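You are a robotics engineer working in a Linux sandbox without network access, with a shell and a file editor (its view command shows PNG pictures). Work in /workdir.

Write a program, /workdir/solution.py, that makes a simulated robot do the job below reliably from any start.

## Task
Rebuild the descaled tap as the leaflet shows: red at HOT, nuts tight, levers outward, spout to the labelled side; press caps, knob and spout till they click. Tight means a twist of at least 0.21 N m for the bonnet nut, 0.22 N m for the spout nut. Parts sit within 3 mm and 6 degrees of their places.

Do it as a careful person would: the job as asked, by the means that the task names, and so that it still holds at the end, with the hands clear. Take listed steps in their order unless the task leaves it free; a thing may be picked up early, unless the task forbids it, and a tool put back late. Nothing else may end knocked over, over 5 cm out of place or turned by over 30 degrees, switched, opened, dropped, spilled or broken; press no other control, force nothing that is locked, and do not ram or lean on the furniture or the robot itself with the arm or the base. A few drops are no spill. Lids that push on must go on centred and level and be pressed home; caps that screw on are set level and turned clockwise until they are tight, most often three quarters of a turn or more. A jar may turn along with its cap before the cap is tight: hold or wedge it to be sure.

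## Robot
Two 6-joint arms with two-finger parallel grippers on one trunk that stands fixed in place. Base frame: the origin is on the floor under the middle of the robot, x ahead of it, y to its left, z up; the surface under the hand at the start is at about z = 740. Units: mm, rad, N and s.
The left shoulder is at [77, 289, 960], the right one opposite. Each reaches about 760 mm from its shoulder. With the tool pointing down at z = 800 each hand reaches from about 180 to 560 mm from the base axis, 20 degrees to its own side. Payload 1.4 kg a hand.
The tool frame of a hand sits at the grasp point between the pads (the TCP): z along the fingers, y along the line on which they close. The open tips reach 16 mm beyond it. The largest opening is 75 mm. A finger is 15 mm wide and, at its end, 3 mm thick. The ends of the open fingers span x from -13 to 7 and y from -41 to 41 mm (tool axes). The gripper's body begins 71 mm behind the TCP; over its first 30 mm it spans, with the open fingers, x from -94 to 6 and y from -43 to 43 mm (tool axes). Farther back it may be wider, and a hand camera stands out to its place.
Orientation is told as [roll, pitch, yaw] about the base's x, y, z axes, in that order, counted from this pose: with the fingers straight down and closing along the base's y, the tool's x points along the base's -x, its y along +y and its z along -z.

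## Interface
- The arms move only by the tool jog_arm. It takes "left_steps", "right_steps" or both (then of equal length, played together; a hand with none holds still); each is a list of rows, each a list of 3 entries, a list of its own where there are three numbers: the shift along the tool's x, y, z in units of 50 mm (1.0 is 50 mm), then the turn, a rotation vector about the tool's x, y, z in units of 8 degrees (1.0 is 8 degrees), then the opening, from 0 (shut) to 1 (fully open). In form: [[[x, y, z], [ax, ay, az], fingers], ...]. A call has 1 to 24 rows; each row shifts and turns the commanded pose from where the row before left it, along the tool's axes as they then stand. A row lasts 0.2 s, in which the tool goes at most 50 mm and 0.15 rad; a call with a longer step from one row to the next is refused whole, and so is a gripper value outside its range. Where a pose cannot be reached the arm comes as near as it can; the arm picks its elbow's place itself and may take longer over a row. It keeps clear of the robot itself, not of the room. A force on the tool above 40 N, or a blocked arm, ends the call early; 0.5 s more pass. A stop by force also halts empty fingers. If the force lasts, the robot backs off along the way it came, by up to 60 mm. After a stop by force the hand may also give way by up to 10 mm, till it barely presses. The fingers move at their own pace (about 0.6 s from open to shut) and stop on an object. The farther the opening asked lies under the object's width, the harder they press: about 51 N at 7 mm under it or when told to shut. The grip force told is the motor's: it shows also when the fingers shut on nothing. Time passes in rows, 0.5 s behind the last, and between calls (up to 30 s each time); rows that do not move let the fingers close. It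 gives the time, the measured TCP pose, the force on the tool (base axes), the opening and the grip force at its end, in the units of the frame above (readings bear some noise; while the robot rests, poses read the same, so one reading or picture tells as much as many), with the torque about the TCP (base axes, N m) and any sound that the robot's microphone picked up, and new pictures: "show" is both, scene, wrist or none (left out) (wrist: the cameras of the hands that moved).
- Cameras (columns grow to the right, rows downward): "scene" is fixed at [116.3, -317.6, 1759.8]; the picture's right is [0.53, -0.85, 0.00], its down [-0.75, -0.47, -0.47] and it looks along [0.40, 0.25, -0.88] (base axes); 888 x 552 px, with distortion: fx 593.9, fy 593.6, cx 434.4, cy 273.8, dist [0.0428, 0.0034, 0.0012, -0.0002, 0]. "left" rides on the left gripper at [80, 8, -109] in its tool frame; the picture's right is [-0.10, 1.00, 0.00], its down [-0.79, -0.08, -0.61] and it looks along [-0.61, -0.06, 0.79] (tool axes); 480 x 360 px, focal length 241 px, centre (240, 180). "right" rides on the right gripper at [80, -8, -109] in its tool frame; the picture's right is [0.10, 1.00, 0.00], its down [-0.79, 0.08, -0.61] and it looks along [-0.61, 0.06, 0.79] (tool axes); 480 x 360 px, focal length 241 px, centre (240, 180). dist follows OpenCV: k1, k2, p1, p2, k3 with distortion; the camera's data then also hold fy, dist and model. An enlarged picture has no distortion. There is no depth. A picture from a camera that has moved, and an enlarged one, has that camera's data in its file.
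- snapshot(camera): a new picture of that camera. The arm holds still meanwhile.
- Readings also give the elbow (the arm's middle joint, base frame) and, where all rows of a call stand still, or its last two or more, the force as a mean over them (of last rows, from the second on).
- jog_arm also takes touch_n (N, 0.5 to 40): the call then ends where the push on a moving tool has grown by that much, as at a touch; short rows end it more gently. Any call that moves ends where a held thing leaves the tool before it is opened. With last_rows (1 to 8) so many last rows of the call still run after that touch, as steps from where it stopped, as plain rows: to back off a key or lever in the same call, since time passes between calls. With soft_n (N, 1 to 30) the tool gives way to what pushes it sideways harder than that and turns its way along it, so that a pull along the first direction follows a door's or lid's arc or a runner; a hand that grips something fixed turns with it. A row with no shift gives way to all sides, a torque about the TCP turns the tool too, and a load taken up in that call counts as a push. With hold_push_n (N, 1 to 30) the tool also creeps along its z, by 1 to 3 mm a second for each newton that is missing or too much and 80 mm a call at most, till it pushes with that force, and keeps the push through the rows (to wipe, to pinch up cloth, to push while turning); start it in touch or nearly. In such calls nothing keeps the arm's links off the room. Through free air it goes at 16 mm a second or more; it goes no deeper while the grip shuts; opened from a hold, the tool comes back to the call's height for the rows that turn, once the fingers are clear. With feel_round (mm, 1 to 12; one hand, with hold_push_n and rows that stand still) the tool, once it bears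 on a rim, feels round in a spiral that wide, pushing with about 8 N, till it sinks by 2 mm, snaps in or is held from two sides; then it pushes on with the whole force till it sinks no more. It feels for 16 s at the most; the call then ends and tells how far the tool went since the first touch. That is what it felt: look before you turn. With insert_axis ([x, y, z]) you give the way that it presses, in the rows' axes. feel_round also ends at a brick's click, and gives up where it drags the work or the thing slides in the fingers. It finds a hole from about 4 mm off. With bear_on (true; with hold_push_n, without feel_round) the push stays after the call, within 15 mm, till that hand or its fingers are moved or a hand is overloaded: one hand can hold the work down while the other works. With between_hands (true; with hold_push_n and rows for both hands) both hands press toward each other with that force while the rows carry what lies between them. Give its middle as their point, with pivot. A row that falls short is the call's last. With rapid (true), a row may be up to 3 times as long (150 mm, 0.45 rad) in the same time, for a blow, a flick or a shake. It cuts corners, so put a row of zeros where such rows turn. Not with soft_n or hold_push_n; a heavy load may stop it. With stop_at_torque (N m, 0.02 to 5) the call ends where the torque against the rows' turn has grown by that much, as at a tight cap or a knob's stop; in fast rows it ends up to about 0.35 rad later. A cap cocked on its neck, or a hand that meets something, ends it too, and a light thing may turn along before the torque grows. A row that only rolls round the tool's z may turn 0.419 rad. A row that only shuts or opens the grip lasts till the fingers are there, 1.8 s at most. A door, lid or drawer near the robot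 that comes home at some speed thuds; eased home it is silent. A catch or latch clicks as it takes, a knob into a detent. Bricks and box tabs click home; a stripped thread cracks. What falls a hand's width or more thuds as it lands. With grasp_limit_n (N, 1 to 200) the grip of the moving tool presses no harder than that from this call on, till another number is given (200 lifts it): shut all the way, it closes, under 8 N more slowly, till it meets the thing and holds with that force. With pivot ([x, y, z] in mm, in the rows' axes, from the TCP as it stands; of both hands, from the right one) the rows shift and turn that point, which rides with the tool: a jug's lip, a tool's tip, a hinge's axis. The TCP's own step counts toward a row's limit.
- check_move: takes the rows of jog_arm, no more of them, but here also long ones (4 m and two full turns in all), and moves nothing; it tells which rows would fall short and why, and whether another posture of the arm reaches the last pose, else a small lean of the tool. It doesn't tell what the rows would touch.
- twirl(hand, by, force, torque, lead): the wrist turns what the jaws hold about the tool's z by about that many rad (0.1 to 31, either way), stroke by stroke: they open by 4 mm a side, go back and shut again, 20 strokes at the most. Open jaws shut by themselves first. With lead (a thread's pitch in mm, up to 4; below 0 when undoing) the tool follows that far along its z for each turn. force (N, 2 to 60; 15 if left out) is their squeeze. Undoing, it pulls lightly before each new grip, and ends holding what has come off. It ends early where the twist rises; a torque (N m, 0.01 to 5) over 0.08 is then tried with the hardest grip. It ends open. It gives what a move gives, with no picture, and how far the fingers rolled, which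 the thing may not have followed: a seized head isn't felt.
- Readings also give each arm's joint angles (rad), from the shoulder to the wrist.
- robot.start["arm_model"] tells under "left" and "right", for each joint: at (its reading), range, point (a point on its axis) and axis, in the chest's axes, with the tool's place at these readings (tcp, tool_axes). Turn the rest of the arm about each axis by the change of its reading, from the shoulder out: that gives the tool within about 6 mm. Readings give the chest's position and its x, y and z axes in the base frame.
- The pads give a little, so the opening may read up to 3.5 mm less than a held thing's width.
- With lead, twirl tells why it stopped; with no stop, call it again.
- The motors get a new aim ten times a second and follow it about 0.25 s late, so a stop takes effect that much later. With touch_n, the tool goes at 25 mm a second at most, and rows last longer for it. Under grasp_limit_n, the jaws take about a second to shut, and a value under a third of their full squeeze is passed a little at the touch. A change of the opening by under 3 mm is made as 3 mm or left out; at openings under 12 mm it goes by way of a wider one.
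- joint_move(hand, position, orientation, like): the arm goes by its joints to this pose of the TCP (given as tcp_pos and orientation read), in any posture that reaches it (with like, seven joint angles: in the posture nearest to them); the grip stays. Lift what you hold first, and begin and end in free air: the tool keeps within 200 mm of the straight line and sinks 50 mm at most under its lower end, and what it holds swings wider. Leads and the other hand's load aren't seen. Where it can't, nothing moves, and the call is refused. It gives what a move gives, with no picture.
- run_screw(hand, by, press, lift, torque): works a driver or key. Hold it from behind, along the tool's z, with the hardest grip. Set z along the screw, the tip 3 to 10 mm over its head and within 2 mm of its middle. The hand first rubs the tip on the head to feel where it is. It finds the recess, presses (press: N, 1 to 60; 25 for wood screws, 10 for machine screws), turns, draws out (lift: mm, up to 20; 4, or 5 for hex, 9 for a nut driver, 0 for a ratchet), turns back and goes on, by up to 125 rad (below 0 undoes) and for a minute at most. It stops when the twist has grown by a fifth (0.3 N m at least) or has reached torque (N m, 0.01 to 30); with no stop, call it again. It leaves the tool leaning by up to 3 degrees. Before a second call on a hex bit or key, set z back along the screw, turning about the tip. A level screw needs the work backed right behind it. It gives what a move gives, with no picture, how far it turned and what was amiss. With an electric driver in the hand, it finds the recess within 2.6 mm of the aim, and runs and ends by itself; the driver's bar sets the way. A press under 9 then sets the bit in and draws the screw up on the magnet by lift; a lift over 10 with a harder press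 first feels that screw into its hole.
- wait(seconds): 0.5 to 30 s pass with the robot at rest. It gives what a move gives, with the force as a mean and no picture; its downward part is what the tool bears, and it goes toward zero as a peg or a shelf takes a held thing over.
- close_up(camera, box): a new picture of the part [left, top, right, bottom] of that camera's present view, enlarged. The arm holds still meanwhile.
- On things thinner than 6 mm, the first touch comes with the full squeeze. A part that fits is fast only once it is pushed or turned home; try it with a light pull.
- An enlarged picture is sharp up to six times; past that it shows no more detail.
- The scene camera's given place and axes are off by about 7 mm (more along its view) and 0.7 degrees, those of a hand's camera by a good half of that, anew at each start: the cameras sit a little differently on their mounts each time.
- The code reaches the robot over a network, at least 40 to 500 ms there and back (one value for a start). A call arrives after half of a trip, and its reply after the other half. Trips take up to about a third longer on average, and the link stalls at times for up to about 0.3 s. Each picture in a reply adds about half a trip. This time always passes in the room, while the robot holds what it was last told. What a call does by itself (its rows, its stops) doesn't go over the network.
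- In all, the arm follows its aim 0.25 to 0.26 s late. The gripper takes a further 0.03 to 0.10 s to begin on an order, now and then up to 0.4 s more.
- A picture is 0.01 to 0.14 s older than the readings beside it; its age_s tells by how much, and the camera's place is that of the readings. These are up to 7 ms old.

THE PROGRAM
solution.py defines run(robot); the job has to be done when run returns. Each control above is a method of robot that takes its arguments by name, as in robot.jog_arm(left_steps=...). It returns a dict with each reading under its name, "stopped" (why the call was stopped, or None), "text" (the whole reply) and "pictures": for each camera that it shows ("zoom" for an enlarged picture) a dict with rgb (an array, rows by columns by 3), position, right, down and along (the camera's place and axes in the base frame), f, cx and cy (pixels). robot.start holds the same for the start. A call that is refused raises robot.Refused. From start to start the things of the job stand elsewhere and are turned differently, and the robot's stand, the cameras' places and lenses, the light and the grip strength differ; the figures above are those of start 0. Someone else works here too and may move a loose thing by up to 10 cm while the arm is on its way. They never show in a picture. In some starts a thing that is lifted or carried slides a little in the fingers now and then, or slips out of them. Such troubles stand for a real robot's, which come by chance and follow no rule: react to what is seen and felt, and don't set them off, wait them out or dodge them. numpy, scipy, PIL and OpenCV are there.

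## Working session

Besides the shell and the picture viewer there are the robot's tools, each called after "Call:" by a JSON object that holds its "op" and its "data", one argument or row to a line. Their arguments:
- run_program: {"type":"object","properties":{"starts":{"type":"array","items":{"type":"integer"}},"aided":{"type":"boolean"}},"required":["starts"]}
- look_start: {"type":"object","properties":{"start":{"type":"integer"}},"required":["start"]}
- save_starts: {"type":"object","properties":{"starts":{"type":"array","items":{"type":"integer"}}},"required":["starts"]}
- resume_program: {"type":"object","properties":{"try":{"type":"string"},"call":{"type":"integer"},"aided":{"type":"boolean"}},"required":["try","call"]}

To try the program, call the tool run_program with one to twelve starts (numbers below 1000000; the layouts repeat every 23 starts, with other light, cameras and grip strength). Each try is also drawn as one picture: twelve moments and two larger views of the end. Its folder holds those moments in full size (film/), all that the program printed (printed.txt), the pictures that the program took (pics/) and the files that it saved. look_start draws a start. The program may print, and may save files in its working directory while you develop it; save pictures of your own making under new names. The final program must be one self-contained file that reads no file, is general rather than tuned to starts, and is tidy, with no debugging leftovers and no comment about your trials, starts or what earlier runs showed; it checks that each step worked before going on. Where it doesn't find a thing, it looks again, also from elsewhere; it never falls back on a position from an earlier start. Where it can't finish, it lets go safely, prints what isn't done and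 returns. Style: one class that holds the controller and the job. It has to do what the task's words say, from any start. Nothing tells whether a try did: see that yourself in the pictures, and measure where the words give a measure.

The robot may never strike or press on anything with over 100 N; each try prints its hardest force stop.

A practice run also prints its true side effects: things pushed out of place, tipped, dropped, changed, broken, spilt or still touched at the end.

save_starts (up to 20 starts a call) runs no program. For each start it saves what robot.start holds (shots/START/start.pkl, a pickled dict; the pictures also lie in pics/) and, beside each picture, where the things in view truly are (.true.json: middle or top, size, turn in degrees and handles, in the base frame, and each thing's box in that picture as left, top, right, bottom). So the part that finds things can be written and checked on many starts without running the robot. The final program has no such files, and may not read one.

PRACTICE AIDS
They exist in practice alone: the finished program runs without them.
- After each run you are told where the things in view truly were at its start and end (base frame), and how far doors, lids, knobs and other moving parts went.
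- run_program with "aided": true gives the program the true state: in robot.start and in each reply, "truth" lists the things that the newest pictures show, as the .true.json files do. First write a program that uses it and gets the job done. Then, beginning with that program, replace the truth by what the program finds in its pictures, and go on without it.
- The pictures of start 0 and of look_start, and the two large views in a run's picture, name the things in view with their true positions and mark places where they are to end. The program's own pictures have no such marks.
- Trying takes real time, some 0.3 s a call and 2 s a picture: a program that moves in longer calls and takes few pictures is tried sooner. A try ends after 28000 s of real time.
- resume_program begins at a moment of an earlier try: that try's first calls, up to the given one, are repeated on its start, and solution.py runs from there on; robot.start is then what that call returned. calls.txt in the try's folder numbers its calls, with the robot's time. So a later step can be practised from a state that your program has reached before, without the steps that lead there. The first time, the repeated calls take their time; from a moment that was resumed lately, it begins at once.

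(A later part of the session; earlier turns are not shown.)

```bash
cd /workdir && cat src/a_head.py src/b_uparts.py src/b_vkinds.py src/c_const.py src/m_motion.py
```

```text
"""Rebuilds the basin tap, part by part, in the order of its leaflet.

Lengths are in mm, angles in rad.  Poses are 4 x 4 matrices.  A small motion is six numbers: a shift, then a rotation
vector about a given point.
"""
import re
from itertools import product
from types import SimpleNamespace as Record

import cv2
import numpy as np
from scipy.optimize import least_squares
from scipy.spatial import cKDTree
from scipy.spatial.transform import Rotation

DEG = np.pi / 180
AHEAD, LEFT, UP = np.eye(3)
FINGERS_DOWN = np.diag([-1.0, 1.0, -1.0])
UNTURNED = np.zeros((1, 3))
TIPPED = np.vstack([UNTURNED] + [[np.cos(a), np.sin(a), 0] for a in np.arange(6) * np.pi / 3]) * 9 * DEG
JOINTS = [0, 1, 3, 4, 5, 6]
FINGERTIP = np.array([7.0, 0.0, 16.0])
CAMERA_BODY, CAMERA_RADIUS = np.array([87.0, 0.0, -118.0]), 30.0


# ---------------------------------------------------------------------------------------------------------------- poses

def turn(vector):
    return cv2.Rodrigues(np.array(vector, float))[0]


def frame(position=(0, 0, 0), rotation=np.eye(3)):
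    pose = np.eye(4)
    pose[:3, :3], pose[:3, 3] = rotation, position
    return pose


def inverse(pose):
    return frame(-pose[:3, :3].T @ pose[:3, 3], pose[:3, :3].T)


def apply(pose, points):
    return np.asarray(points, float) @ pose[:3, :3].T + pose[:3, 3]


def shifted(pose, by):
    return frame(pose[:3, 3] + by, pose[:3, :3])


def shifts(*ranges):
    """All shifts on a grid, as poses.  Each range is an array of vectors."""
    vectors = np.zeros((1, 3))
    for steps in ranges:
        vectors = (vectors[:, None] + steps).reshape(-1, 3)
    poses = np.tile(np.eye(4), (len(vectors), 1, 1))
    poses[:, :3, 3] = vectors
    return poses


def both_ways(direction, reach, step):
    return np.outer(np.arange(-int(reach / step), int(reach / step) + 1) * step, direction)


def motion(step, pivot):
    rotation = turn(step[3:])
    return frame(pivot + step[:3] - rotation @ pivot, rotation)


def difference(start, end):
    return np.r_[end[:3, 3] - start[:3, 3], Rotation.from_matrix(end[:3, :3] @ start[:3, :3].T).as_rotvec()]


def leaning(tilt, yaw):
    """The tool's orientation with the fingers leaning by tilt from straight down toward the heading yaw."""
    return turn([0, 0, yaw]) @ turn([0, -tilt, 0]) @ FINGERS_DOWN


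def spin(angle, point=np.zeros(3)):
    """A turn about the vertical through a point."""
    return motion(np.array([0, 0, 0, 0, 0, angle]), point)


def lean_of(pose):
    return float(np.arccos(min(pose[2, 2], 1.0)))


def bearing(vector):
    return float(np.arctan2(vector[1], vector[0]))


def wrap(angle, period=2 * np.pi):
    return (angle + period / 2) % period - period / 2


def unit(vectors):
    return vectors / np.maximum(np.linalg.norm(vectors, axis=-1, keepdims=True), 1e-9)


def norm(vector):
    return float(np.linalg.norm(vector))



STUB, RISER, BOW, DROP, TUBE = 32.5, 86.3, 48, 22, 8.9


def spout_solids():
    """The riser is left without edges: its chrome mirrors streaks that look more like its outline than its outline does."""
    angles = np.linspace(0, np.pi, 11)
    bow = np.column_stack([BOW * (1 - np.cos(angles)), 0 * angles, STUB + RISER + BOW * np.sin(angles)])
    foot = lathe([(0, 0), (3.7, 0), (4.7, 1), (4.7, STUB), (12.5, STUB), (12.5, STUB + 5.8), (TUBE, STUB + 8.6),
                  (TUBE, STUB + 14), (0, STUB + 14)], rims=[1, 2, 4, 5, 6])
    riser = rod((STUB + 13) * UP, bow[0], TUBE)
    riser.edges = lambda eye: np.zeros((0, 6))
    outlet = lathe([(0, -DROP), (10.1, -DROP), (10.1, 12 - DROP), (TUBE, 12 - DROP), (TUBE, 0), (0, 0)], frame(bow[-1]),
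                   rims=[1, 2])
    return [foot, riser, outlet] + [rod(a, b, TUBE) for a, b in zip(bow, bow[1:])]


SHAPES = {
    'ring': [lathe([(14.3, 0), (24, 0), (24.45, 0.45), (24.45, 6.9), (23.5, 8), (14.3, 8), (13.55, 7.1), (13.55, 0.8)],
                   rims=[2, 3, 4, 5, 6, 7])],
    'washer': [lathe([(3.5, 0), (7.8, 0), (8.25, 0.45), (8.25, 9.55), (7.8, 10), (4.3, 10), (3.5, 9.2)], rims=[2, 3, 6],
                     bends=[4])],
    'seal': [lathe([(9.9, 0), (12, 0), (12.45, 0.45), (12.45, 9.55), (12, 10), (9.9, 10), (9.2, 9.3), (9.2, 0.7)],
                   rims=[2, 3, 6, 7], bends=[4])],
    'cartridge': [lathe([(0, 0), (6.5, 0), (7.5, 1), (7.5, 14), (11.45, 14), (11.45, 18), (7.5, 18), (7.5, 33), (6.5, 34),
                         (3.9, 34), (3.9, 53), (2.9, 54), (0, 54)], rims=[2, 4, 5, 6, 7, 9, 10, 11], bends=[8])],
    'bonnet nut': [lathe([(13.2, 0), (16, 0), (16, 14), (7.83, 14), (7.83, 10), (13.2, 10)], sides=6, rims=[1, 2, 3])],
    'spout nut': [lathe([(13.2, 0), (17.9, 0), (17.9, 28), (13.2, 40), (6.8, 40), (5.55, 38.5), (5.55, 30), (13.2, 22)],
                        rims=[1, 3, 4, 5])],
    'bell': [lathe([(21, 0), (23.45, 0), (23.45, 25), (22.3, 30), (19, 36.5), (13.5, 42), (7.95, 42), (7.95, 39), (21, 27)],
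                   rims=[1, 5, 6], bends=[2, 3, 4])],
    'lever': [lathe([(4.2, 0), (12, 0), (12.5, 0.5), (12.5, 12.5), (12, 13), (5.1, 13), (4.2, 12.1)], rims=[2, 3, 5, 6]),
              lathe([(0, 12), (3.8, 12), (6.2, 56), (5.4, 62), (2.3, 65.3), (0, 65.3)],
                    frame([0, 0, 7], turn([0, np.pi / 2, 0])), rims=[4], bends=[2, 3])],
    'cap': [lathe([(0, 0), (8.95, 0), (8.95, 7.2), (8.05, 10.25), (4.5, 11.6), (0, 12)], rims=[1, 2, 3], bends=[4])],
    'rod': [lathe([(0, 0), (2, 0), (2.95, 1), (2.95, 89), (2, 90), (0, 90)], rims=[2, 3, 4])],
    'knob': [lathe([(0, 0), (8, 0), (8, 7.75), (8, 13.6), (6.95, 15.6), (5.25, 17.3), (0, 18)], rims=[1, 2], bends=[3, 4, 5])],
    'spout': spout_solids(),
}


def kind(hold, width, squeeze, gates, seat, sights, period=0, headings=(), tilts=range(8, 57, 6), entry=7.0, play=0.6):
    """How a kind of part is handled.  hold: how high up the fingertips take it; width and squeeze (N): the grip there.
    gates: the heights over the table at which its bottom meets something on its way down; entry: how far it is taken
    past each; play: how far off it may be there; seat: the height at which it ends.  sights: the (x, z, span) of what is
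    looked at meanwhile.  Parts that are not round have a period, and the headings from which the hand can take them.
    Angles are in degrees."""
    return Record(hold=hold * UP, width=width, squeeze=squeeze, gates=gates, entry=entry, play=play, seat=seat,
                  sights=sights, period=period * DEG, keyed=period == 360, headings=np.array(headings) * DEG,
                  tilts=np.array(tilts) * DEG, opening=width + 16.0)


KINDS = {
    'ring': kind(1.2, 48.9, 40, (80,), 50, [(0, -6, 98)]),
    'seal': kind(2, 24.9, 20, (80,), 66, [(0, -2, 70)], entry=1),
    'washer': kind(3.5, 16.5, 20, (80,), 56, [(0, -2, 70)], entry=1),
    'cartridge': kind(21, 15, 40, (80,), 66, [(0, 17, 85)]),
    'bonnet nut': kind(2, 32, 40, (120, 90), 74, [(0, -3, 70)], 60, range(30, 360, 60)),
    'spout nut': kind(10, 35.8, 40, (80,), 58, [(0, 12, 76)]),
    'bell': kind(8, 46.9, 40, (120, 88, 61), 58, [(0, 10, 94)]),
    'lever': kind(2, 25, 40, (120,), 100, [(20, 0, 90)], 360, [*range(-30, 31, 15), *range(135, 226, 15)]),
    'cap': kind(3.5, 17.9, 30, (120,), 113.5, [(0, -4, 70)]),
    'rod': kind(70, 5.9, 30, (68,), 50, [(0, 10, 70), (0, 62, 90)]),
    'knob': kind(4, 16, 45, (140,), 133, [(0, -22, 115)]),
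    'spout': kind(STUB + 30, 2 * TUBE, 200, (98,), 98 - STUB, [(0, 22, 90), (BOW, 120, 170)], 360,
                  [*range(100, 131, 3), *range(230, 261, 3)], range(62, 75, 3), 10, 1.3),
}

# Rubber parts are held by closing the fingers only to these openings.
SOFT = {'seal': 17.0, 'washer': 13.3}

# Parts that sit tight: the opening with which the fingertips push them home, and the height at which they bear on them.
PUSHED = {'seal': (19.5, 10), 'washer': (0, 10), 'cartridge': (0, 54), 'cap': (0, 12), 'knob': (0, 18)}
CLICKING = 'cap', 'knob', 'spout'

# What the parts weigh (N), where that is enough to bend the arm.
WEIGHTS = {'spout': 1.3}

# Parts that stay free to swing: the point by which they are set straight, its width, and how far off it may end.
HANDLES = {'lever': ((47, 0, 3), 11.5, 2.2), 'knob': ((0, 0, 4), 16, 2.0)}

# A lever hangs a little till its cap is on.
DROOP = motion(np.array([0, 0, 0, 0, 4 * DEG, 0]), 12.5 * AHEAD)

# The colours of parts against the table's, as logarithms of ratios; how high the parts in the rack stand.
TINTS = {('seal', None): (-0.4, 0.07, -0.44), ('washer', None): (-0.72, -0.88, -1.0), ('knob', None): (-0.1, -0.3, -0.8),
         ('bonnet nut', None): (-0.13, -0.22, -0.95), ('cap', 'red'): (0.5, -0.6, -0.8), ('cap', 'blue'): (-0.5, -0.3, 0.1)}
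RACKED = {'cartridge': 24, 'rod': 0, 'spout': 38 - STUB}

# The leaflet's steps: each part, its colour, and its post (1 on the HOT side, -1 on the COLD side, 0 in the middle).
STEPS = [('ring', None, 1), ('ring', None, 0), ('ring', None, -1),
         ('seal', None, 0), ('washer', None, 1), ('washer', None, -1),
         ('cartridge', 'red', 1), ('cartridge', 'blue', -1),
         ('bonnet nut', None, 1), ('bonnet nut', None, -1), ('spout nut', None, 0),
         ('bell', None, 1), ('bell', None, -1), ('lever', None, -1), ('lever', None, 1),
         ('cap', 'red', 1), ('cap', 'blue', -1), ('rod', None, 0), ('knob', None, 0), ('spout', None, 0)]

# The joints: how far each trails its aim (moving up, moving down), and how it answers a short kick.
LAG = np.array([[6, 30, 12, 22, 18, 15], [-6, -37, -25, -22, -18, -15]]) / 1000
KICK = np.array([15, 45, 0, 30, 26, 19]) / 1000
PULSE_YIELD = np.array([0.45, 0.6, 1, 0.44, 0.33, 0.37])
LONGEST_PULSE = np.array([5, 8, 1, 14, 14, 20]) / 1000
SCATTER = np.array([1.5, 2.0, 0, 0.8, 0.6, 0.6]) / 1000
SHOULDER, ELBOW = 1, 2
STIFFNESS = np.array([80, 80, 80, 10, 10, 10]) * 1000.0
STRAIGHTEST_ELBOW = 0.5

# How far an arm's joint zeros, base and camera may be off, and what a calibrated arm still misses.
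CALIBRATION_SPREAD = np.r_[[0.03] * 6, 14, 14, 2.5, 0.004, 0.004, 0.015, 0.3, 0.3, 0.3, [0.005] * 3]
MODEL_ERROR = np.array([0.8, 0.8, 0.8, 0.004, 0.004, 0.004])

TABLE = 740.0
OVERHEAD = 235.0
HOVER = 4.0
TRAVEL_GAP = 20.0
STROKE = 60 * DEG
TIGHT = 0.4
RELAY_COST = 12.0
ATTEMPTS = 7
PUSHES = np.array([2, 5, 8, 11, 15, 19, 23, 27, 31, 34])


class Setback(Exception):
    """A step did not work as planned."""


class TapBuilder:
    def __init__(self, robot):
        self.robot, self.clicked = robot, False
        self.scene_camera = self.camera_pose(robot.start['pictures']['scene'])
        self.arms = self.left, self.right = self.make_arm('left'), self.make_arm('right')
        self.tap, self.rack, self.hot_side = None, None, 0
        self.parts = [Record(name=name, colour=colour, kind=KINDS[name], solids=SHAPES[name], state='lost', pose=None,
                             seat=None, grip=None, on_post=False, tight=False, sag=0.0) for name, colour, _ in STEPS]

    @staticmethod
    def camera_pose(picture):
        axes = np.array([picture['right'], picture['down'], picture['along']]).T
        return frame(picture['position'], Rotation.from_matrix(axes).as_matrix())

    # ------------------------------------------------------------------------------------------------------ kinematics

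    def make_arm(self, name):
        start = self.robot.start
        model = start['arm_model'][name]
        chest = frame(start['chest position'], np.array(start['chest axes']).T)
        tool = Rotation.from_matrix(np.array(model['tool_axes']).T).as_matrix()
        arm = Record(name=name, side=1 if name == 'left' else -1, at=np.array(model['at'])[JOINTS],
                     limits=np.array(model['range'])[JOINTS], points=apply(chest, np.array(model['point'])[JOINTS]),
                     axes=unit(np.array(model['axis'])[JOINTS] @ chest[:3, :3].T), home=chest @ frame(model['tcp'], tool),
                     base=np.eye(4), zero=np.zeros(6), lag=LAG.copy(), kick=np.zeros((2, 6)),
                     opening=75.0, sightings=[], fit=np.zeros(18), held=None, in_step=False, post=None,
                     fingers_seen=False)
        arm.q, arm.aim = arm.at.copy(), arm.at.copy()
        self.read(arm, start)
        arm.mount = inverse(arm.reading) @ self.camera_pose(start['pictures'][name])
        arm.given_mount = arm.mount.copy()
        return arm

    @staticmethod
    def forward(arm, q):
        """The tool's pose and Jacobian at the joint angles q."""
        rotation, shift, points, axes = np.eye(3), np.zeros(3), [], []
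        for point, axis, angle in zip(arm.points, arm.axes, q - arm.at):
            points.append(rotation @ point + shift)
            axes.append(rotation @ axis)
            rotation = rotation @ turn(axis * angle)
            shift = points[-1] - rotation @ point
        pose, axes = frame(shift, rotation) @ arm.home, np.array(axes)
        return pose, np.vstack([np.cross(axes, pose[:3, 3] - points).T, axes.T])

    def solve(self, arm, pose, q=None):
        """The joint readings at which the tool truly stands at pose, or None if that is out of reach."""
        goal, weight = inverse(arm.base) @ pose, np.array([1, 1, 1, 200, 200, 200])
        if q is None:
            q = np.array([bearing(goal[:3, 3] - arm.points[0]), 0.8, 1.2, 0.9, 1.57, 0.0])
        q = q + arm.zero
        low, high = arm.limits[:, 0] + 0.06, arm.limits[:, 1] - 0.06
        low[2] = STRAIGHTEST_ELBOW
        for _ in range(25):
            now, jacobian = self.forward(arm, q)
            error = difference(now, goal) * weight
            if norm(error) < 0.02:
                return q - arm.zero
            step = np.linalg.lstsq(jacobian * weight[:, None], error, rcond=None)[0]
            q = np.clip(q + step / max(1, 2.5 * np.abs(step).max()), low, high)
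        return None

    def tool(self, arm, q=None):
        """Where the tool truly is, now or at the joint readings q."""
        return arm.base @ self.forward(arm, arm.zero + (arm.q if q is None else q))[0]

    def jacobian(self, arm, point, q=None):
        """How a point that rides with the tool moves, and how the tool turns, with each joint."""
        pose, jacobian = self.forward(arm, arm.zero + (arm.q if q is None else q))
        jacobian = np.kron(np.eye(2), arm.base[:3, :3]) @ jacobian
        jacobian[:3] += np.cross(jacobian[3:].T, point - (arm.base @ pose)[:3, 3]).T
        return jacobian

    # ---------------------------------------------------------------------------------------------------------- motion

    def read(self, arm, reply):
        rotation = Rotation.from_euler('xyz', reply[arm.name + '_orientation']).as_matrix() @ FINGERS_DOWN
        arm.reading = frame(reply[arm.name + '_tcp_pos'], rotation)
        arm.width, arm.grip = reply[arm.name + '_width'], reply[arm.name + '_grasp_force']
        arm.force, arm.torque = (np.array(reply[arm.name + key]) for key in ('_contact_force', '_wrist_torque'))
        q = np.array(reply[arm.name + '_joint angles'])[JOINTS]
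        pose, jacobian = self.forward(arm, q)
        weight = np.array([3, 3, 3, 1000, 1000, 1000])
        arm.q = q + np.linalg.lstsq(np.vstack([jacobian * weight[:, None], 1400 * np.eye(6)]),
                                    np.r_[difference(pose, arm.reading) * weight, np.zeros(6)], rcond=None)[0]

    def call(self, control, **arguments):
        try:
            reply = getattr(self.robot, control)(**arguments)
        except self.robot.Refused as refusal:
            raise Setback(f'the robot refused: {refusal}') from refusal
        if 'left_tcp_pos' in reply:
            for arm in self.arms:
                self.read(arm, reply)
        self.clicked |= bool(re.search('heard:.*(snap|click)', reply.get('text', '')))
        return reply

    def synchronise(self, arm):
        """Gives the arm an absolute command, so that the aim of its motors is known again."""
        pose = self.forward(arm, arm.q)[0]
        orientation = Rotation.from_matrix(pose[:3, :3] @ FINGERS_DOWN).as_euler('xyz')
        arm.aim = arm.q.copy()
        self.call('joint_move', hand=arm.name, position=pose[:3, 3].tolist(), orientation=orientation.tolist())
        arm.in_step = True

    def send(self, arm, aims, **options):
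        """Plays joint aims as rows.  Returns why the robot stopped, or None."""
        if not arm.in_step:
            self.synchronise(arm)
        rows, row_aims, aim, pose = [], [], arm.aim, self.forward(arm, arm.aim)[0]
        for goal in aims:
            step = difference(pose, self.forward(arm, goal)[0])
            pieces = int(max(norm(step[:3]) / 48, norm(step[3:]) / 0.14)) + 1
            for piece in range(1, pieces + 1):
                row_aims.append(aim + (goal - aim) * piece / pieces)
                after = self.forward(arm, row_aims[-1])[0]
                step = difference(np.eye(4), inverse(pose) @ after)
                rows.append([(step[:3] / 50).tolist(), (step[3:] / (8 * DEG)).tolist(), min(arm.opening / 75, 1.0)])
                pose = after
            aim = goal
        calls = -(-len(rows) // 24)
        for batch in np.array_split(np.arange(len(rows)), calls):
            reply = self.call('jog_arm', **{arm.name + '_steps': [rows[i] for i in batch]}, **options)
            arm.aim = row_aims[batch[-1]]
            if reply['stopped'] or 'out of reach' in reply['text']:
                arm.aim, arm.in_step = arm.q.copy(), False
                return reply['stopped'] or 'it fell short'
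        return None

    @staticmethod
    def led(arm, q, travel=0.0):
        """The aim that brings the joints to q against their load, and their friction when they move the way of travel."""
        middle, half = arm.lag.mean(0) + (arm.held.sag if arm.held else 0), (arm.lag[0] - arm.lag[1]) / 2
        return q + middle + half * np.clip(travel / 0.001, -1, 1)

    def follow(self, arm, path, **options):
        """Moves along a path of joint readings, slowing down toward its end so as not to overshoot.  Learns from the end
        how far each joint trails its aim."""
        lengths = np.abs(np.diff([arm.q, *path], axis=0)).max(1)
        pieces = (lengths / (0.018 + 0.45 * (lengths.sum() - lengths.cumsum()))).astype(int) + 1
        path = np.vstack([np.linspace(a, b, count + 1)[1:] for a, b, count in zip([arm.q, *path], path, pieces)])
        travel = np.diff(np.vstack([arm.q, path]), axis=0)
        aims = [self.led(arm, q, way) for q, way in zip(path, travel)]
        before = arm.q
        stopped = self.send(arm, aims + aims[-1:], **options)
        OUT.setdefault('ends', []).append((self.robot.n, arm.name, arm.held and arm.held.name, arm.q, path[-1], travel[-1], arm.aim, difference(self.tool(arm, path[-1]), self.tool(arm))))  # DEV
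        if not stopped:
            for j in np.flatnonzero((np.abs(travel[-1]) > 0.001) & ((arm.q - before) * np.sign(travel[-1]) > 0.03)):
                way = int(travel[-1, j] < 0)
                arm.lag[way, j] += 0.5 * np.clip((arm.aim - self.led(arm, arm.q, travel[-1]))[j], -0.015, 0.015)
        return stopped

    def line(self, arm, start, end, stride, q):
        """Joint readings along a straight line between two poses of the tool."""
        step = difference(start, end)
        count = int(max(norm(step[:3]), 250 * norm(step[3:])) / stride) + 1
        path = []
        for i in range(1, count + 1):
            found = self.solve(arm, motion(step * i / count, start[:3, 3]) @ start, path[-1] if path else q)
            if found is not None:
                path.append(found)
            elif i == count:
                raise Setback('a pose is out of reach')
        return path

    def lines(self, arm, poses, stride):
        path = [arm.q]
        for start, end in zip([self.tool(arm), *poses], poses):
            path += self.line(arm, start, end, stride, path[-1])
        return path[1:]

    def move(self, arm, pose, stride=20, **options):
        return self.follow(arm, self.lines(arm, [pose], stride), **options)

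    def loaded(self, arm, q, force, point):
        """The aim at which the tool, held up at q, pushes straight down at a point with that force."""
        bend = self.jacobian(arm, point, q)[:3].T @ (-force * UP) / STIFFNESS
        return self.led(arm, q, bend) + bend

    def ease(self, arm):
        """Takes the load off an arm, a little at a time, without moving it."""
        aim = self.led(arm, arm.q)
        self.send(arm, np.linspace(arm.aim, aim, int(np.abs(aim - arm.aim).max() / 0.04) + 2)[1:])

    def set_fingers(self, arm, opening, **options):
        arm.opening = opening
        self.send(arm, [arm.aim] * 3, **options)

    def pulse(self, arm, step):
        """Moves the joints by a few mrad each with one short kick, as they would stick and jump under a steady aim."""
        step = step / max(1.0, (np.abs(step) / LONGEST_PULSE).max())
        sign, size, way = np.sign(step), np.abs(step), ((step < 0).astype(int), np.arange(6))
        before, rest = arm.q, self.led(arm, arm.q)
        kick = sign * (KICK + arm.kick[way] + size / PULSE_YIELD)
        self.expect(self.send(arm, [rest, rest, rest + kick, rest + step, rest + step]))
        gone = sign * (arm.q - before)
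        OUT.setdefault('pulses', []).append((arm.name, before, step, kick, arm.q - before))  # DEV
        change = np.where(gone < 0.0005, np.maximum(size, 0.0012), 0.5 * (size - gone)) / PULSE_YIELD
        arm.kick[way] = np.clip(arm.kick[way] + np.abs(sign) * np.clip(change, -0.008, 0.005), -0.6 * KICK, 0.6 * KICK)
        crept = (arm.q - before) * (sign == 0)
        arm.lag -= np.clip(crept, -0.004, 0.004) * (np.abs(crept) > 0.003)

    def settle(self, arm, pose, point, tolerance, tries, slack=3 * DEG):
        """Brings a point of the tool to within tolerance of where it is with the tool at pose."""
        scale = np.r_[tolerance, 3 * DEG, 3 * DEG, slack]
        for _ in range(tries):
            now = self.tool(arm) @ frame(point)
            error = difference(now, pose @ frame(point)) / scale
            step = self.best_step(self.jacobian(arm, now[:3, 3]) / scale[:, None], error)
            if np.abs(error).max() < 1 or not step.any():
                return
            self.pulse(arm, step)

    @staticmethod
    def best_step(jacobian, error):
        """The joint step that is likely to leave the least error, given that every joint that moves also scatters.
        The elbow is left out: it jumps too far."""
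        best, least = np.zeros(6), np.inf
        reach = np.linalg.norm(jacobian, axis=0)
        for choice in range(1, 64):
            used = np.array([choice >> j & 1 for j in range(6)], bool)
            step = np.zeros(6)
            step[used] = np.linalg.lstsq(np.vstack([jacobian[:, used], np.diag(0.2 * reach[used])]),
                                         np.r_[error, np.zeros(used.sum())], rcond=None)[0]
            cost = norm(error - jacobian @ step) ** 2 + norm(reach * np.hypot(0.25 * step, SCATTER * used)) ** 2
            if cost < least and not used[ELBOW] and np.abs(step[used]).min() > 0.0006:
                best, least = step, cost
        return best

    def dip(self, arm, depth):
        """Lowers the tool with the shoulder alone, so that the other joints keep still, and gently, so that it stops on
        whatever it meets.  Returns how far it sank."""
        before, rest = self.tool(arm), self.led(arm, arm.q)
        goal = arm.q[SHOULDER] + depth / -self.jacobian(arm, before[:3, 3])[2, SHOULDER]
        lead, aim = 0.9 * LAG[0, SHOULDER], rest.copy()
        while lead < 1.7 * LAG[0, SHOULDER] and goal - arm.q[SHOULDER] > 0.002:
            start, aim = aim, rest.copy()
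            aim[SHOULDER] = goal + lead + (arm.held.sag[SHOULDER] if arm.held else 0)
            self.expect(self.send(arm, [*np.linspace(start, aim, int(norm(aim - start) / 0.008) + 2)[1:], aim]))
            print('      dip lead %.0f left %.1f' % (lead * 1000, (goal - arm.q[SHOULDER]) * 1000), arm.force)  # DEV
            lead += np.clip(goal - arm.q[SHOULDER], 0.004, 0.012)
        return before[2, 3] - self.tool(arm)[2, 3]


    def bear_down(self, arm, point, done, limit, listening=False):
        """Pushes down at a point, harder and harder, till done() holds.  The shoulder alone moves; the other joints only
        take up their share of the load.  A click between two calls would go unheard, so while it is listening for one,
        each push rises and falls within a call.  Returns whether done() came to hold."""
        rest, bend = self.led(arm, arm.q), -self.jacobian(arm, point)[2] / STIFFNESS
        for force in PUSHES[PUSHES <= limit]:
            rest[SHOULDER] = arm.q[SHOULDER] + LAG[0, SHOULDER]
            aim = rest + force * bend
            aims = [*np.linspace(arm.aim, aim, 5)[1:], aim]
            if listening:
                aims += [aim] * 5 + list(np.linspace(aim, rest + 0.5 * force * bend, 4)[1:])
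            self.expect(self.send(arm, aims))
            print('    bear', force, arm.force)  # DEV
            if done():
                return True
        return False
```

```bash
cd /workdir && cat src/n_see.py src/p_plan.py src/p_survey.py; cat exp/e5.py dev/go.sh dev/mk.sh dev/harness.py
```

```text
    # ---------------------------------------------------------------------------------------------------------- seeing

    @staticmethod
    def make_view(picture, pose):
        rgb = picture['rgb']
        if 'dist' in picture:
            given, plain = (np.array([[picture['f'], 0, picture['cx'] - 0.5], [0, fy, picture['cy'] - 0.5], [0, 0, 1]])
                            for fy in (picture.get('fy', picture['f']), picture['f']))
            rgb = cv2.undistort(rgb, given, np.array(picture['dist'], float), None, plain)
        image = cv2.GaussianBlur(rgb.astype('f'), (0, 0), 0.8)
        image = (130 * ((image + 8) / (np.median(image) + 8)) ** 0.7).astype('f')
        noise = float(np.percentile(np.linalg.norm(cv2.Sobel(image, cv2.CV_32F, 1, 0) / 8, axis=2), 45))
        return Record(rgb=rgb, image=image, noise=noise, pose=pose, f=picture['f'], maps={}, grain=1.0,
                      centre=np.array([picture['cx'], picture['cy']]) - 0.5)

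    def camera(self, arm):
        return self.scene_camera if arm is None else self.tool(arm) @ arm.mount

    def look(self, arm=None, at=None, span=0.0):
        """A picture from a hand's camera, or the scene's: all of it, or span mm round a point."""
        name = arm.name if arm else 'scene'
        if at is None:
            return self.make_view(self.call('snapshot', camera=name)['pictures'][name], self.camera(arm))
        lens = self.robot.start['pictures'][name]
        size = np.array(lens['rgb'].shape[1::-1])
        whole = Record(pose=self.camera(arm), f=lens['f'], centre=np.array([lens['cx'], lens['cy']]))
        half = size * np.clip(span * pixels_per_mm(whole, at) / size[1], 1 / 6, 1) / 2
        middle = np.clip(project(whole, at), half, size - half)
        box = np.round(np.r_[middle - half, middle + half]).astype(int).tolist()
        view = self.make_view(self.call('close_up', camera=name, box=box)['pictures']['zoom'], whole.pose)
        view.grain = np.sqrt(view.f / lens['f'])
        return view

    def grippers(self):
        return [Record(pose=self.tool(arm), solids=fingers(arm.width)) for arm in self.arms]

    def landmarks(self):
        """The tap with all that is fast on it so far, and the things that may hide it."""
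        fast = [part for part in self.parts if part.state == 'fitted' and part.name not in ('rod', 'knob', 'spout')]
        others = [body for body in self.bodies()[1:] + [arm.held for arm in self.arms if arm.held]
                  if not any(body is part for part in fast)]
        return [self.tap] + fast, others + self.grippers()

    def locate_camera(self, view, rough):
        """Corrects a view's pose by the tap in its picture.  Returns the information gained, or None."""
        pivot, before, (fixed, others) = apply(view.pose, [0, 0, 150]), view.pose, self.landmarks()
        edges = outline(view, fixed, others)
        if len(edges) < 60:
            return None
        spread, starts, best = np.array([3, 3, 3, 0.015, 0.015, 0.015]) * (6 if rough else 2), [], (0.5, before, None)
        steps = both_ways(1, 12 * DEG if rough else 3 * DEG, 0.6 * DEG).ravel()
        turns = np.stack(np.meshgrid(steps, steps, steps[len(steps) // 4:-len(steps) // 4:3]), -1).reshape(-1, 3)
        motions = np.tile(np.eye(4), (len(turns), 1, 1))
        motions[:, :3, :3] = Rotation.from_rotvec(turns @ before[:3, :3].T).as_matrix()
        for depth in (0, -15, 15, -30, 30) if rough else (0,):
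            motions[:, :3, 3] = before[:3, 3] - motions[:, :3, :3] @ (before[:3, 3] + depth * before[:3, 2])
            starts.append(motions[rate(view, edges[::3], motions, 2.5).argmax()].copy())
        for moved in starts:
            view.pose = before
            view.pose = inverse(align([(view, edges)], pivot, spread, (8, 6, 4), moved)[0]) @ before
            moved, information, share = align([(view, outline(view, fixed, others))], pivot, spread, (3, 2, 1.5))
            if share > best[0]:
                best = share, inverse(moved) @ view.pose, information
        view.pose = best[1]
        print('    tap seen %.2f' % best[0], difference(before @ frame([0, 0, 150]), view.pose @ frame([0, 0, 150]))[:3])  # DEV
        return best[2]

    @staticmethod
    def locate_fingers(arm, views):
        """Corrects the mount of a hand's camera by where its fingertips show.  Returns whether they did."""
        sights = [(Record(**{**vars(view), 'pose': arm.given_mount}), fingertips(arm.width)) for view in views]
        motions = shifts(*(both_ways(axis, 10, 1.0) for axis in np.eye(3)))
        moved = motions[sum(rate(view, edges, motions, 1.5) for view, edges in sights).argmax()]
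        moved, _, share = align(sights, np.array([0, 0, 10.0]), [4, 4, 4, 0.003, 0.003, 0.003], (3, 2, 1.5), moved)
        if share > 0.55:
            arm.given_mount = inverse(moved) @ arm.given_mount
            arm.mount = arm.given_mount.copy()
        return share > 0.55

    def calibrate(self, arm, view, information):
        """Adds a sighting of the tap, and refits the arm's base, joint zeros and camera to all of them."""
        root = np.linalg.cholesky(np.linalg.inv(np.linalg.inv(information) + np.diag(np.square(MODEL_ERROR)))).T
        arm.sightings = arm.sightings[:8] + arm.sightings[8:][-15:] + [(arm.q, view.pose, root)]
        ahead = frame([0, 0, 150])

        def adopt(x):
            arm.zero, arm.base = x[:6], motion(x[6:12], arm.points[0])
            arm.mount = motion(x[12:], np.zeros(3)) @ arm.given_mount

        def misfit(scaled):
            adopt(scaled * CALIBRATION_SPREAD)
            return np.concatenate([scaled] + [root @ difference(self.tool(arm, q) @ arm.mount @ ahead, seen @ ahead)
                                              for q, seen, root in arm.sightings])

        arm.fit = least_squares(misfit, arm.fit, loss='soft_l1', f_scale=2.0, max_nfev=8).x
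        adopt(arm.fit * CALIBRATION_SPREAD)


    # -------------------------------------------------------------------------------------------------------- planning

    def bodies(self, without=None):
        """All that stands on the table."""
        fixtures = [body for body in (self.tap, self.rack) if body]
        return fixtures + [part for part in self.parts if part is not without and part.state not in ('lost', 'held')]

    def obstacles(self, without=None):
        return np.vstack([np.zeros(3)] + [skin(body) for body in self.bodies(without)])

    def gap(self, pose, obstacles, narrow, wide):
        """How near the hand at a pose comes to the obstacles or, with its camera, to the table."""
        near = obstacles[np.abs(obstacles[:, :2] - pose[:2, 3]).max(1) < 230]
        return min(gripper_gap(apply(inverse(pose), near), narrow, wide),
                   apply(pose, CAMERA_BODY)[2] - CAMERA_RADIUS - TABLE)

    def raised(self, arm, pose, height):
        """The pose at a greater height; drawn toward the shoulder or leaning more, if the reach calls for that."""
        pose = shifted(pose, max(height - pose[2, 3], 0) * UP)
        inward = unit((arm.points[0] - pose[:3, 3]) * [1, 1, 0])
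        for amount in range(30):
            for pull, lean in (8, 0), (0, 2 * DEG), (8, 2 * DEG):
                eased = motion(amount * np.r_[pull * inward, lean * np.cross(UP, inward)], pose[:3, 3]) @ pose
                if self.solve(arm, eased) is not None:
                    return eased
        raise Setback('a pose is out of reach')

    def travel(self, arm, goal):
        """Goes up, across and down to a pose, just high enough to clear everything."""
        start, obstacles, arm.post = self.tool(arm), self.obstacles(), None
        tree = cKDTree(obstacles)
        load = skin(Record(pose=arm.held.grip, solids=arm.held.solids))[::3] if arm.held else FINGERTIP[None]

        def clear(q):
            pose = self.tool(arm, q)
            points = apply(pose, load)
            return min(self.gap(pose, obstacles, 0, max(arm.width, arm.opening)), points[:, 2].min() - TABLE,
                       tree.query(points, distance_upper_bound=50)[0].min()) > TRAVEL_GAP

        for height in max(start[2, 3], goal[2, 3]) + np.arange(0, 330, 20):
            first, last = self.raised(arm, start, height), self.raised(arm, goal, height)
            rise = self.line(arm, start, first, 18, arm.q)
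            over = self.solve(arm, last)
            across = np.linspace(rise[-1], over, int(np.abs(over - rise[-1]).max() / 0.06) + 2)
            if all(clear(q) for q in across):
                break
        self.expect(self.follow(arm, [*rise, *across, *self.line(arm, last, goal, 18, over)]))

    @staticmethod
    def expect(stopped):
        if stopped:
            raise Setback(f'the arm stopped: {stopped}')

    def park(self, arm):
        """Takes an arm out of the scene camera's view."""
        if arm.post != 'parked':
            self.travel(arm, frame([230, arm.side * 500, TABLE + 250], leaning(0, arm.side * 0.8)))
            arm.post = 'parked'

    def stand_by(self, arm):
        """Takes an arm to where it leaves room for the other one and watches the tap from the side."""
        if arm.post != 'watching':
            self.set_fingers(arm, 75)
            self.travel(arm, shifted(frame(self.tap.pose[:3, 3], leaning(30 * DEG, -arm.side * 55 * DEG)),
                                     [-165, arm.side * 235, 215]))
            arm.post = 'watching'

    def make_room(self, arm, point):
        """Gets the other arm out of the way of one that is to work at a point."""
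        other = self.other(arm)
        if (point[1] - self.tap.pose[1, 3]) * other.side > 0:
            self.park(other)
        elif other.post != 'parked':
            self.stand_by(other)

    @staticmethod
    def grip_pose(part, pose, tilt, yaw):
        """The tool's pose when it holds a part that stands at pose."""
        short = 6 * max(0.0, 1 - tilt / (45 * DEG)) * np.array([np.cos(yaw), np.sin(yaw), 0])
        return frame(apply(pose, part.kind.hold) - short, leaning(tilt, yaw)) @ frame(-FINGERTIP)

    def grips(self, part, pose, seated=False, strains=None):
        """The ways to hold a part at a pose, by the name of the grip: for each the cost, the arm and the tool's pose.
        A part can be carried from one pose to another with a grip of the same name."""
        point, obstacles = apply(pose, part.kind.hold), self.obstacles(part)
        aside = np.linalg.norm(obstacles[:, :2] - point[:2], axis=1)
        obstacles = obstacles[(aside > 27) | ((aside > 14) & (obstacles[:, 2] > point[2]))]
        screwed = seated and 'nut' in part.name
        bow = skin(Record(pose=pose, solids=part.solids[2:])) if part.name == 'spout' else np.zeros((1, 3))
        lifts = (0, 25, part.kind.gates[0] - part.kind.seat + 25 if seated else 50)
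        found, strains = {}, {} if strains is None else strains
        for arm in [self.right] if screwed else self.arms:
            heading = bearing(point - arm.points[0])
            if norm((point - arm.points[0])[:2]) > 720:
                continue
            if part.kind.period and not screwed:
                yaws = bearing(pose[:3, 0]) + part.kind.headings
            else:
                yaws = heading + np.arange(-75, 76, 15) * DEG
            for tilt in part.kind.tilts:
                for index, yaw in enumerate(yaws):
                    swing = wrap(yaw - heading - screwed * STROKE / 2)
                    grip, place = self.grip_pose(part, pose, tilt, yaw), (arm.name, tilt, round(swing, 3))
                    if place not in strains:
                        poses = [shifted(grip, lift * UP) for lift in lifts] + [spin(-STROKE, point) @ grip] * screwed
                        strains[place] = np.inf if abs(swing) > 2 else self.strain(arm, poses, obstacles, part.kind, bow)
                    cost = strains[place] + swing ** 2 + (tilt / (30 * DEG) - 0.5) ** 2
                    name = arm.name, tilt, index if part.kind.keyed else 0
                    if cost < found.get(name, (np.inf,))[0]:
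                        found[name] = cost, arm, grip
        return found

    def strain(self, arm, poses, obstacles, kind, carried=np.zeros((1, 3))):
        """How awkward it is for an arm to work at these poses.  Carried obstacles count at the first one only."""
        q, elbow, room = None, np.inf, np.inf
        for pose in poses:
            q = self.solve(arm, pose, q)
            if q is None:
                return np.inf
            elbow, room = min(elbow, q[2]), min(room, (np.minimum(q - arm.limits[:, 0], arm.limits[:, 1] - q)).min())
        gap = min(self.gap(poses[0], carried, kind.width, kind.opening),
                  *(self.gap(pose, obstacles, kind.width, kind.opening) for pose in poses))
        if gap < 1 or elbow < STRAIGHTEST_ELBOW + 0.08 or room < 0.15:
            return np.inf
        return (max(0.0, 12 - gap) / 4) ** 2 + (max(0.0, 0.95 - elbow) / 0.25) ** 2 + (max(0.0, 0.4 - room) / 0.2) ** 2

    @staticmethod
    def best_carry(taking, leaving):
        """The cheapest grip that suits two poses: its cost, the arm, and the tool's pose at each."""
        carries = [(taking[name][0] + leaving[name][0], *taking[name][1:], leaving[name][2])
                   for name in taking if name in leaving]
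        return min(carries, key=lambda carry: carry[0], default=(np.inf,))

    def free_spots(self, part):
        """Places in front of the tap where a part can be put down, the roomiest first."""
        obstacles = self.obstacles(part)
        tree = cKDTree(obstacles[obstacles[:, 2] < TABLE + 200, :2])
        spots = np.array([[x, y, 0] for x in range(-150, -99, 15) for y in range(-90, 181, 15)]) + self.tap.pose[:3, 3]
        room = np.minimum(tree.query(spots[:, :2])[0], 75) - 0.05 * np.abs(spots[:, 1])
        chosen = []
        for spot in spots[np.argsort(-room)]:
            if len(chosen) < 3 and all(norm(spot - other) > 40 for other in chosen):
                chosen.append(spot)
        return chosen, tree

    def plan(self, part):
        """How to take a part to its seat or, if one grip cannot do that, to a stop on the table.
        Returns the arm, the tool's pose at both ends, and the part's pose at the stop or None."""
        taking, seating = self.grips(part, part.pose), self.grips(part, part.seat, True)
        cost, *best = self.best_carry(taking, seating)
        best.append(None)
        if cost > RELAY_COST and part.name not in RACKED:
            spots, tree = self.free_spots(part)
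            for spot in spots:
                strains = {}
                for yaw in np.arange(0, part.kind.period or 0.1, 15 * DEG):
                    stop = frame(spot, turn(yaw * UP))
                    if tree.query(skin(Record(pose=stop, solids=part.solids))[:, :2])[0].min() > 15:
                        resting = self.grips(part, stop, strains=strains)
                        first, second = self.best_carry(taking, resting), self.best_carry(resting, seating)
                        if first[0] + second[0] + RELAY_COST < cost:
                            cost, best = first[0] + second[0] + RELAY_COST, [*first[1:], stop]
        if cost == np.inf:
            raise Setback('no grip reaches it')
        return best

    # --------------------------------------------------------------------------------------------------------- finding

    def overlook(self, arm, point, back=100, swing=0.0, tilt=12 * DEG):
        """Takes a hand high over the table, to where its camera looks down on a point."""
        offset = (point - arm.points[0]) * [1, 1, 0]
        yaw = bearing(offset) + swing
        position = point - min(back, norm(offset) - 250) * np.array([np.cos(yaw), np.sin(yaw), 0])
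        arm.opening = 75
        self.travel(arm, self.raised(arm, frame([*position[:2], TABLE + OVERHEAD + 60 * (tilt - 12 * DEG)], leaning(tilt, yaw)), 0))

    def find_fixture(self, arm, name, solids, turns):
        """Looks for a large thing all over the work area, then checks it close up.  Returns it as a body, or None."""
        view, others, leads = self.look(arm), self.grippers() + self.bodies()[:1], []
        level, grid = [9, 9, 0.01, 1e-4, 1e-4, 0.05], shifts(both_ways(AHEAD, 130, 4), both_ways(LEFT, 80, 4))
        for y in range(-300, 301, 150):
            body = Record(name=name, pose=frame([520, y, TABLE]), solids=solids)
            body.pose = search([view], body, grid, turns, 2, others)[1]
            share = refine([view], body, np.zeros(3), level, others)
            whole = len(outline(view, [body], others)) / len(outline(view, [body], margin=-9999))
            if not self.tap or norm(body.pose[:2, 3] - self.tap.pose[:2, 3]) > 170:
                leads.append((share * min(1.0, whole / 0.6), body))
        for _, body in sorted(leads, key=lambda lead: -lead[0])[:2]:
            view = self.look(arm, body.pose[:3, 3] + 30 * UP, 280)
            refine([view], body, np.zeros(3), level, others)
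            share = refine([view], Record(**vars(body)), np.zeros(3), [9, 9, 9, 0.02, 0.02, 0.02], others)
            print('    fixture', np.array([f[0] for f in leads]), body.pose[:3, 3], round(bearing(body.pose[:3, 0]) / DEG, 1), '%.2f' % share)  # DEV
            if share > 0.58:
                return body
        return None

    def find_tap(self):
        for arm in self.arms:
            self.park(arm)
        for arm in None, self.right, self.left:
            if arm:
                self.overlook(arm, np.array([520.0, 0, TABLE]), 200)
            self.tap = self.find_fixture(arm, 'tap', tap_solids(), both_ways(UP, 25 * DEG, 3 * DEG))
            if arm:
                self.park(arm)
            if self.tap:
                return
        raise Setback('the tap cannot be found')

    def sight_tap(self, arm):
        """Calibrates an arm by one more picture of the tap.  Returns the view, or None."""
        view = self.look(arm)
        if not arm.fingers_seen:
            arm.fingers_seen = self.locate_fingers(arm, [view])
            view.pose = self.camera(arm)
        information = self.locate_camera(view, len(arm.sightings) < 2)
        if information is None:
            return None
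        self.calibrate(arm, view, information)
        return view

    def calibrate_from_above(self, arm):
        """Also reads which side is HOT, from the colours of the labels."""
        self.park(self.other(arm))
        for back, swing in (190, 0), (130, 25), (230, -20), (150, -10), (210, 15):
            if len(arm.sightings) < 3:
                self.overlook(arm, self.tap.pose[:3, 3], back, swing * DEG)
                view = self.sight_tap(arm)
                for side in (1, -1) if view else ():
                    label = segment([-58, side * 58, 11.5], [-58, side * 94, 11.5])[:, :3]
                    self.hot_side += side * warmth(view, apply(self.tap.pose, np.vstack([label, label + 10 * UP])))
        if len(arm.sightings) < 2 or not arm.fingers_seen:
            raise Setback(f'the {arm.name} hand cannot make out the tap')

    def calibrate_close_by(self, arm):
        self.stand_by(self.other(arm))
        centre, obstacles = self.tap.pose[:3, 3], self.obstacles()
        for tilt, swing, back, height in (10, 20, 90, 130), (20, -20, 70, 120), (30, 0, 50, 110), (15, 15, 130, 100):
            yaw = bearing(centre - arm.points[0]) + swing * DEG
            back = max(back, norm((centre - arm.points[0])[:2]) - 450 - 2 * tilt)
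            pose = frame(centre + [-back * np.cos(yaw), -back * np.sin(yaw), height], leaning(tilt * DEG, yaw))
            if self.solve(arm, pose) is not None and self.gap(pose, obstacles, 0, 75) > TRAVEL_GAP:
                self.travel(arm, pose)
                self.sight_tap(arm)

    def scan(self, view, name, places, grid=level_grid(22.5, 1.5)):
        """Where a kind of part may stand in a view, near any of the places.  Returns (quality, colour, pose) for each."""
        kind, solids, others = KINDS[name], SHAPES[name], self.grippers() + self.bodies()[:2]
        racked, found = name in RACKED, []
        leads = [search([view], Record(pose=frame(place), solids=solids[:1]), grid, UNTURNED, 2, others[3:] * racked)
                 for place in places if in_picture(view, project(view, place + 38 * racked * UP), -10)]
        for score, pose in sorted(leads, key=lambda lead: -lead[0])[:4]:
            if score < 0.18:
                break
            body = Record(pose=pose, solids=solids)
            if kind.period:
                body.pose = search([view], body, level_grid(3, 1.5), both_ways(UP, kind.period / 2, 6 * DEG), 2, others)[1]
            lean = 0.02 if name == 'rod' else 0.003
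            share = refine([view], body, np.zeros(3), [5, 5, 2, lean, lean, 0.1 if kind.period else 1e-4], others)
            edges = outline(view, [body], others)
            if len(edges) < max(20, 0.75 * len(outline(view, [body], others[3:] * racked, -9999))):
                continue
            quality = share + rate(view, edges, np.eye(4)[None], 1)[0]
            if name == 'cartridge':
                red = warmth(view, apply(body.pose, np.outer(np.arange(24, 33), UP))) > 0.3
                found.append((quality, 'red' if red else 'blue', body.pose))
                continue
            seen = tint(view, body, others)
            for colour in ('red', 'blue') if name == 'cap' else (None,):
                found.append((quality - max(0.0, norm(seen - TINTS.get((name, colour), seen)) - 0.35), colour, body.pose))
        return found

    def adopt(self, candidates):
        """Gives the lost parts the best of the (quality, colour, pose, name) that stand on a free place."""
        for quality, colour, pose, name in sorted(candidates, key=lambda candidate: -candidate[0]):
            lost = [part for part in self.parts if (part.name, part.colour, part.state) == (name, colour, 'lost')]
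            if quality < 1.2 or not lost:
                continue
            taken = np.vstack([skin(body) for body in self.bodies() if not (name in RACKED and body is self.rack)])
            taken = taken[taken[:, 2] < TABLE + 55]
            if np.linalg.norm(taken[:, :2] - pose[:2, 3], axis=1).min() > max(SHAPES[name][0].high[0] / 1.16 - 2, 8):
                lost[0].pose, lost[0].state = pose, 'loose'
                print('    found', name, colour or '', pose[:3, 3].round(1), round(bearing(pose[:3, 0]) / DEG), '%.2f' % quality)  # DEV

    def lost_names(self, racked):
        return sorted({part.name for part in self.parts if part.state == 'lost' and (part.name in RACKED) == racked})

    def nearer_arm(self, point):
        """The arm that is to look at a point, with the other one out of its way."""
        arm = self.left if point[1] > -40 else self.right
        self.park(self.other(arm))
        return arm

    def survey_rack(self, swing):
        for y in 200, -200:
            if not self.rack:
                point = np.array([550.0, y, TABLE])
                arm = self.nearer_arm(point)
                self.overlook(arm, point, 190, swing, 36 * DEG)
                self.rack = self.find_fixture(arm, 'rack', rack_solids(), both_ways(UP, 90 * DEG, 4 * DEG))
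        if not self.rack:
            return
        arm = self.nearer_arm(self.rack.pose[:3, 3])
        self.overlook(arm, self.rack.pose[:3, 3], 200, swing, 40 * DEG)
        views = [self.look(arm, apply(self.rack.pose, point), span)
                 for point, span in (((0, 0, 80), 330), ((0, 55, 50), 170), ((0, -55, 50), 170))]
        self.match(views, self.rack, level_grid(9, 1.5), UNTURNED, [4, 4, 1.5, 0.002, 0.002, 0.02], self.grippers())
        grid = shifts(both_ways(self.rack.pose[:3, 0], 4.5, 1.5), both_ways(self.rack.pose[:3, 1], 15, 1.5))
        self.adopt([(*entry, name) for view in views for name in self.lost_names(True) if name != 'spout' for entry in
                    self.scan(view, name, apply(self.rack.pose, both_ways(LEFT, 90, 30) + RACKED[name] * UP), grid)])
        if 'spout' in self.lost_names(True):
            self.survey_spout(arm, views[0])

    def survey_spout(self, arm, view):
        """The spout stands somewhere along the rack, and sags a little toward its outlet."""
        spout = self.parts[-1]
        spout.pose, others = self.rack.pose @ frame(RACKED['spout'] * UP, turn(2 * DEG * LEFT)), self.surroundings(spout)
        grid = shifts(both_ways(self.rack.pose[:3, 0], 1.5, 1.5), both_ways(self.rack.pose[:3, 1], 95, 1))
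        spout.pose = search([view], spout, grid, both_ways(UP, np.pi, 3 * DEG), 1.5, others)[1]
        views = [self.look(arm, apply(spout.pose, [x, 0, z]), span) for x, z, span in spout.kind.sights]
        share = self.match(views[:1], spout, level_grid(14, 0.6), UNTURNED, [2, 2, 0.3, 1e-4, 1e-4, 1e-4], others)
        print('    spout', apply(inverse(self.rack.pose), spout.pose[:3, 3]), round(share, 2))  # DEV
        if share > 0.6 and self.find_bow(views, spout, others) > 0.3:
            spout.pose = frame(spout.pose[:3, 3], turn(bearing(spout.pose[:3, 0]) * UP) @ turn(2 * DEG * LEFT))
            spout.state = 'loose'

    def survey_table(self, swing, near=None):
        """Looks over the table tile by tile for the lost parts; outward from a place, if one is given."""
        tiles = [np.array([x, y, TABLE]) for row, y in enumerate(range(310, -501, -135))
                 for x in (395, 525, 655)[::(-1) ** row]]
        if near is not None:
            tiles = [np.array([*near[:2], TABLE])] + sorted(tiles, key=lambda tile: norm(tile - near))
        candidates = []
        for tile in tiles:
            arm = self.nearer_arm(tile)
            self.overlook(arm, tile, 100, swing)
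            view, places = self.look(arm, tile, 200), level_grid(90, 45)[:, :3, 3] + tile
            candidates += [(*entry, name) for name in self.lost_names(False) for entry in self.scan(view, name, places)]
            if near is not None:
                self.adopt([candidate for candidate in candidates if candidate[0] > 1.35])
                if not self.lost_names(False):
                    return
        self.adopt(candidates)

    def find_lost(self, near=None):
        for swing in 0, 0.4, -0.4:
            if self.lost_names(True):
                self.survey_rack(swing)
            if self.lost_names(False):
                self.survey_table(swing, near)
def main(spy):
    b=TapBuilder(spy); scenery(b); b.parts=[mkpart('spout',(585,110),180,778-STUB)]
    for a in b.arms: b.park(a)
    OUT['scene']=slim(b.look()); OUT['tiles']=[]; OUT['side']=[]
    for a in b.arms:
        calib(b,a); OUT['side'].append(slim(b.look(a)))
        for k,y in enumerate((-75,60,195,330) if a.side>0 else (-210,-345,-480)):
            for x in (395,525,655)[::1-2*(k%2)]:
                c=np.array([x,y,750.]); h=heading(a,c); r=norm((c-a.points[0])[:2]); way=np.array([np.cos(h),np.sin(h),0])
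                T=b.raised(a,frame(a.points[0]*[1,1,0]+max(r-100,260)*way+[0,0,975],leaning(12*DEG,h)),975)
                b.travel(a,T); OUT['tiles'].append((c,slim(b.look(a,c,200))))
        if a.side>0:
            b.travel(a,frame([400,260,900],leaning(25*DEG,-20*DEG))); OUT['rack']=slim(b.look(a,np.array([570,190,820]),260))
        b.park(a)
#!/bin/bash
# go.sh RUN TAG FIRST LAST
cd /workdir
cat > exp/m.py <<X
def main(spy):
    b=restore(spy,'/workdir/runs/$1/ck_$2.pkl')
    for i in range($3,$4):
        fit_simple(b,STEPS[i]); save(b,str(i))
X
dev/mk.sh exp/lib.py exp/e4.py exp/m.py && grep "== checkpoint $2 " runs/$1/printed.txt
#!/bin/bash
# usage: mk.sh experiment.py   (no argument: final program)
cd /workdir
cat src/*.py > dev/core.py
if [ -n "$1" ]; then cat dev/core.py dev/harness.py "$@" > solution.py; else cat dev/core.py > solution.py; fi
python3 -m py_compile solution.py

import pickle, time, traceback, os
np.set_printoptions(precision=2,suppress=True,linewidth=200)
class Spy:
    def __init__(s,robot): s.r=robot; s.start=robot.start; s.Refused=robot.Refused; s.log=[]; s.n=0; s.tag=None; s.last=robot.start
    def __getattr__(s,name):
        def f(**k):
            r=getattr(s.r,name)(**k); s.n+=1
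            if 'left_tcp_pos' in r: s.last=r
            ex=[l for l in r.get('text','').split('\n') if l and not l.startswith(('left_','right_','chest','t:')) and 'joints allow' not in l and l!='taken' and 'stops so far' not in l and 'stopped in row' not in l and 'of its own' not in l and 'pics/' not in l and 'picture' not in l.lower()]
            if ex or r.get('stopped'): print('   [%d]'%s.n,name,r.get('stopped') or '',ex)
            s.log.append(dict(n=s.n,name=name,args=k,tag=s.tag,reply={a:b for a,b in r.items() if a!='pictures'}))
            return r
        return f
OUT={}
def run(robot):
    spy=Spy(robot); t0=time.time()
    try: main(spy)
    except Exception: traceback.print_exc(file=__import__('sys').stdout)
    finally:
        pickle.dump(dict(start={k:v for k,v in robot.start.items()},log=spy.log,out=OUT),open('log.pkl','wb')); print('calls',spy.n,'sim t',spy.last['t'],'real',round(time.time()-t0),'cpu',round(time.process_time()))
```

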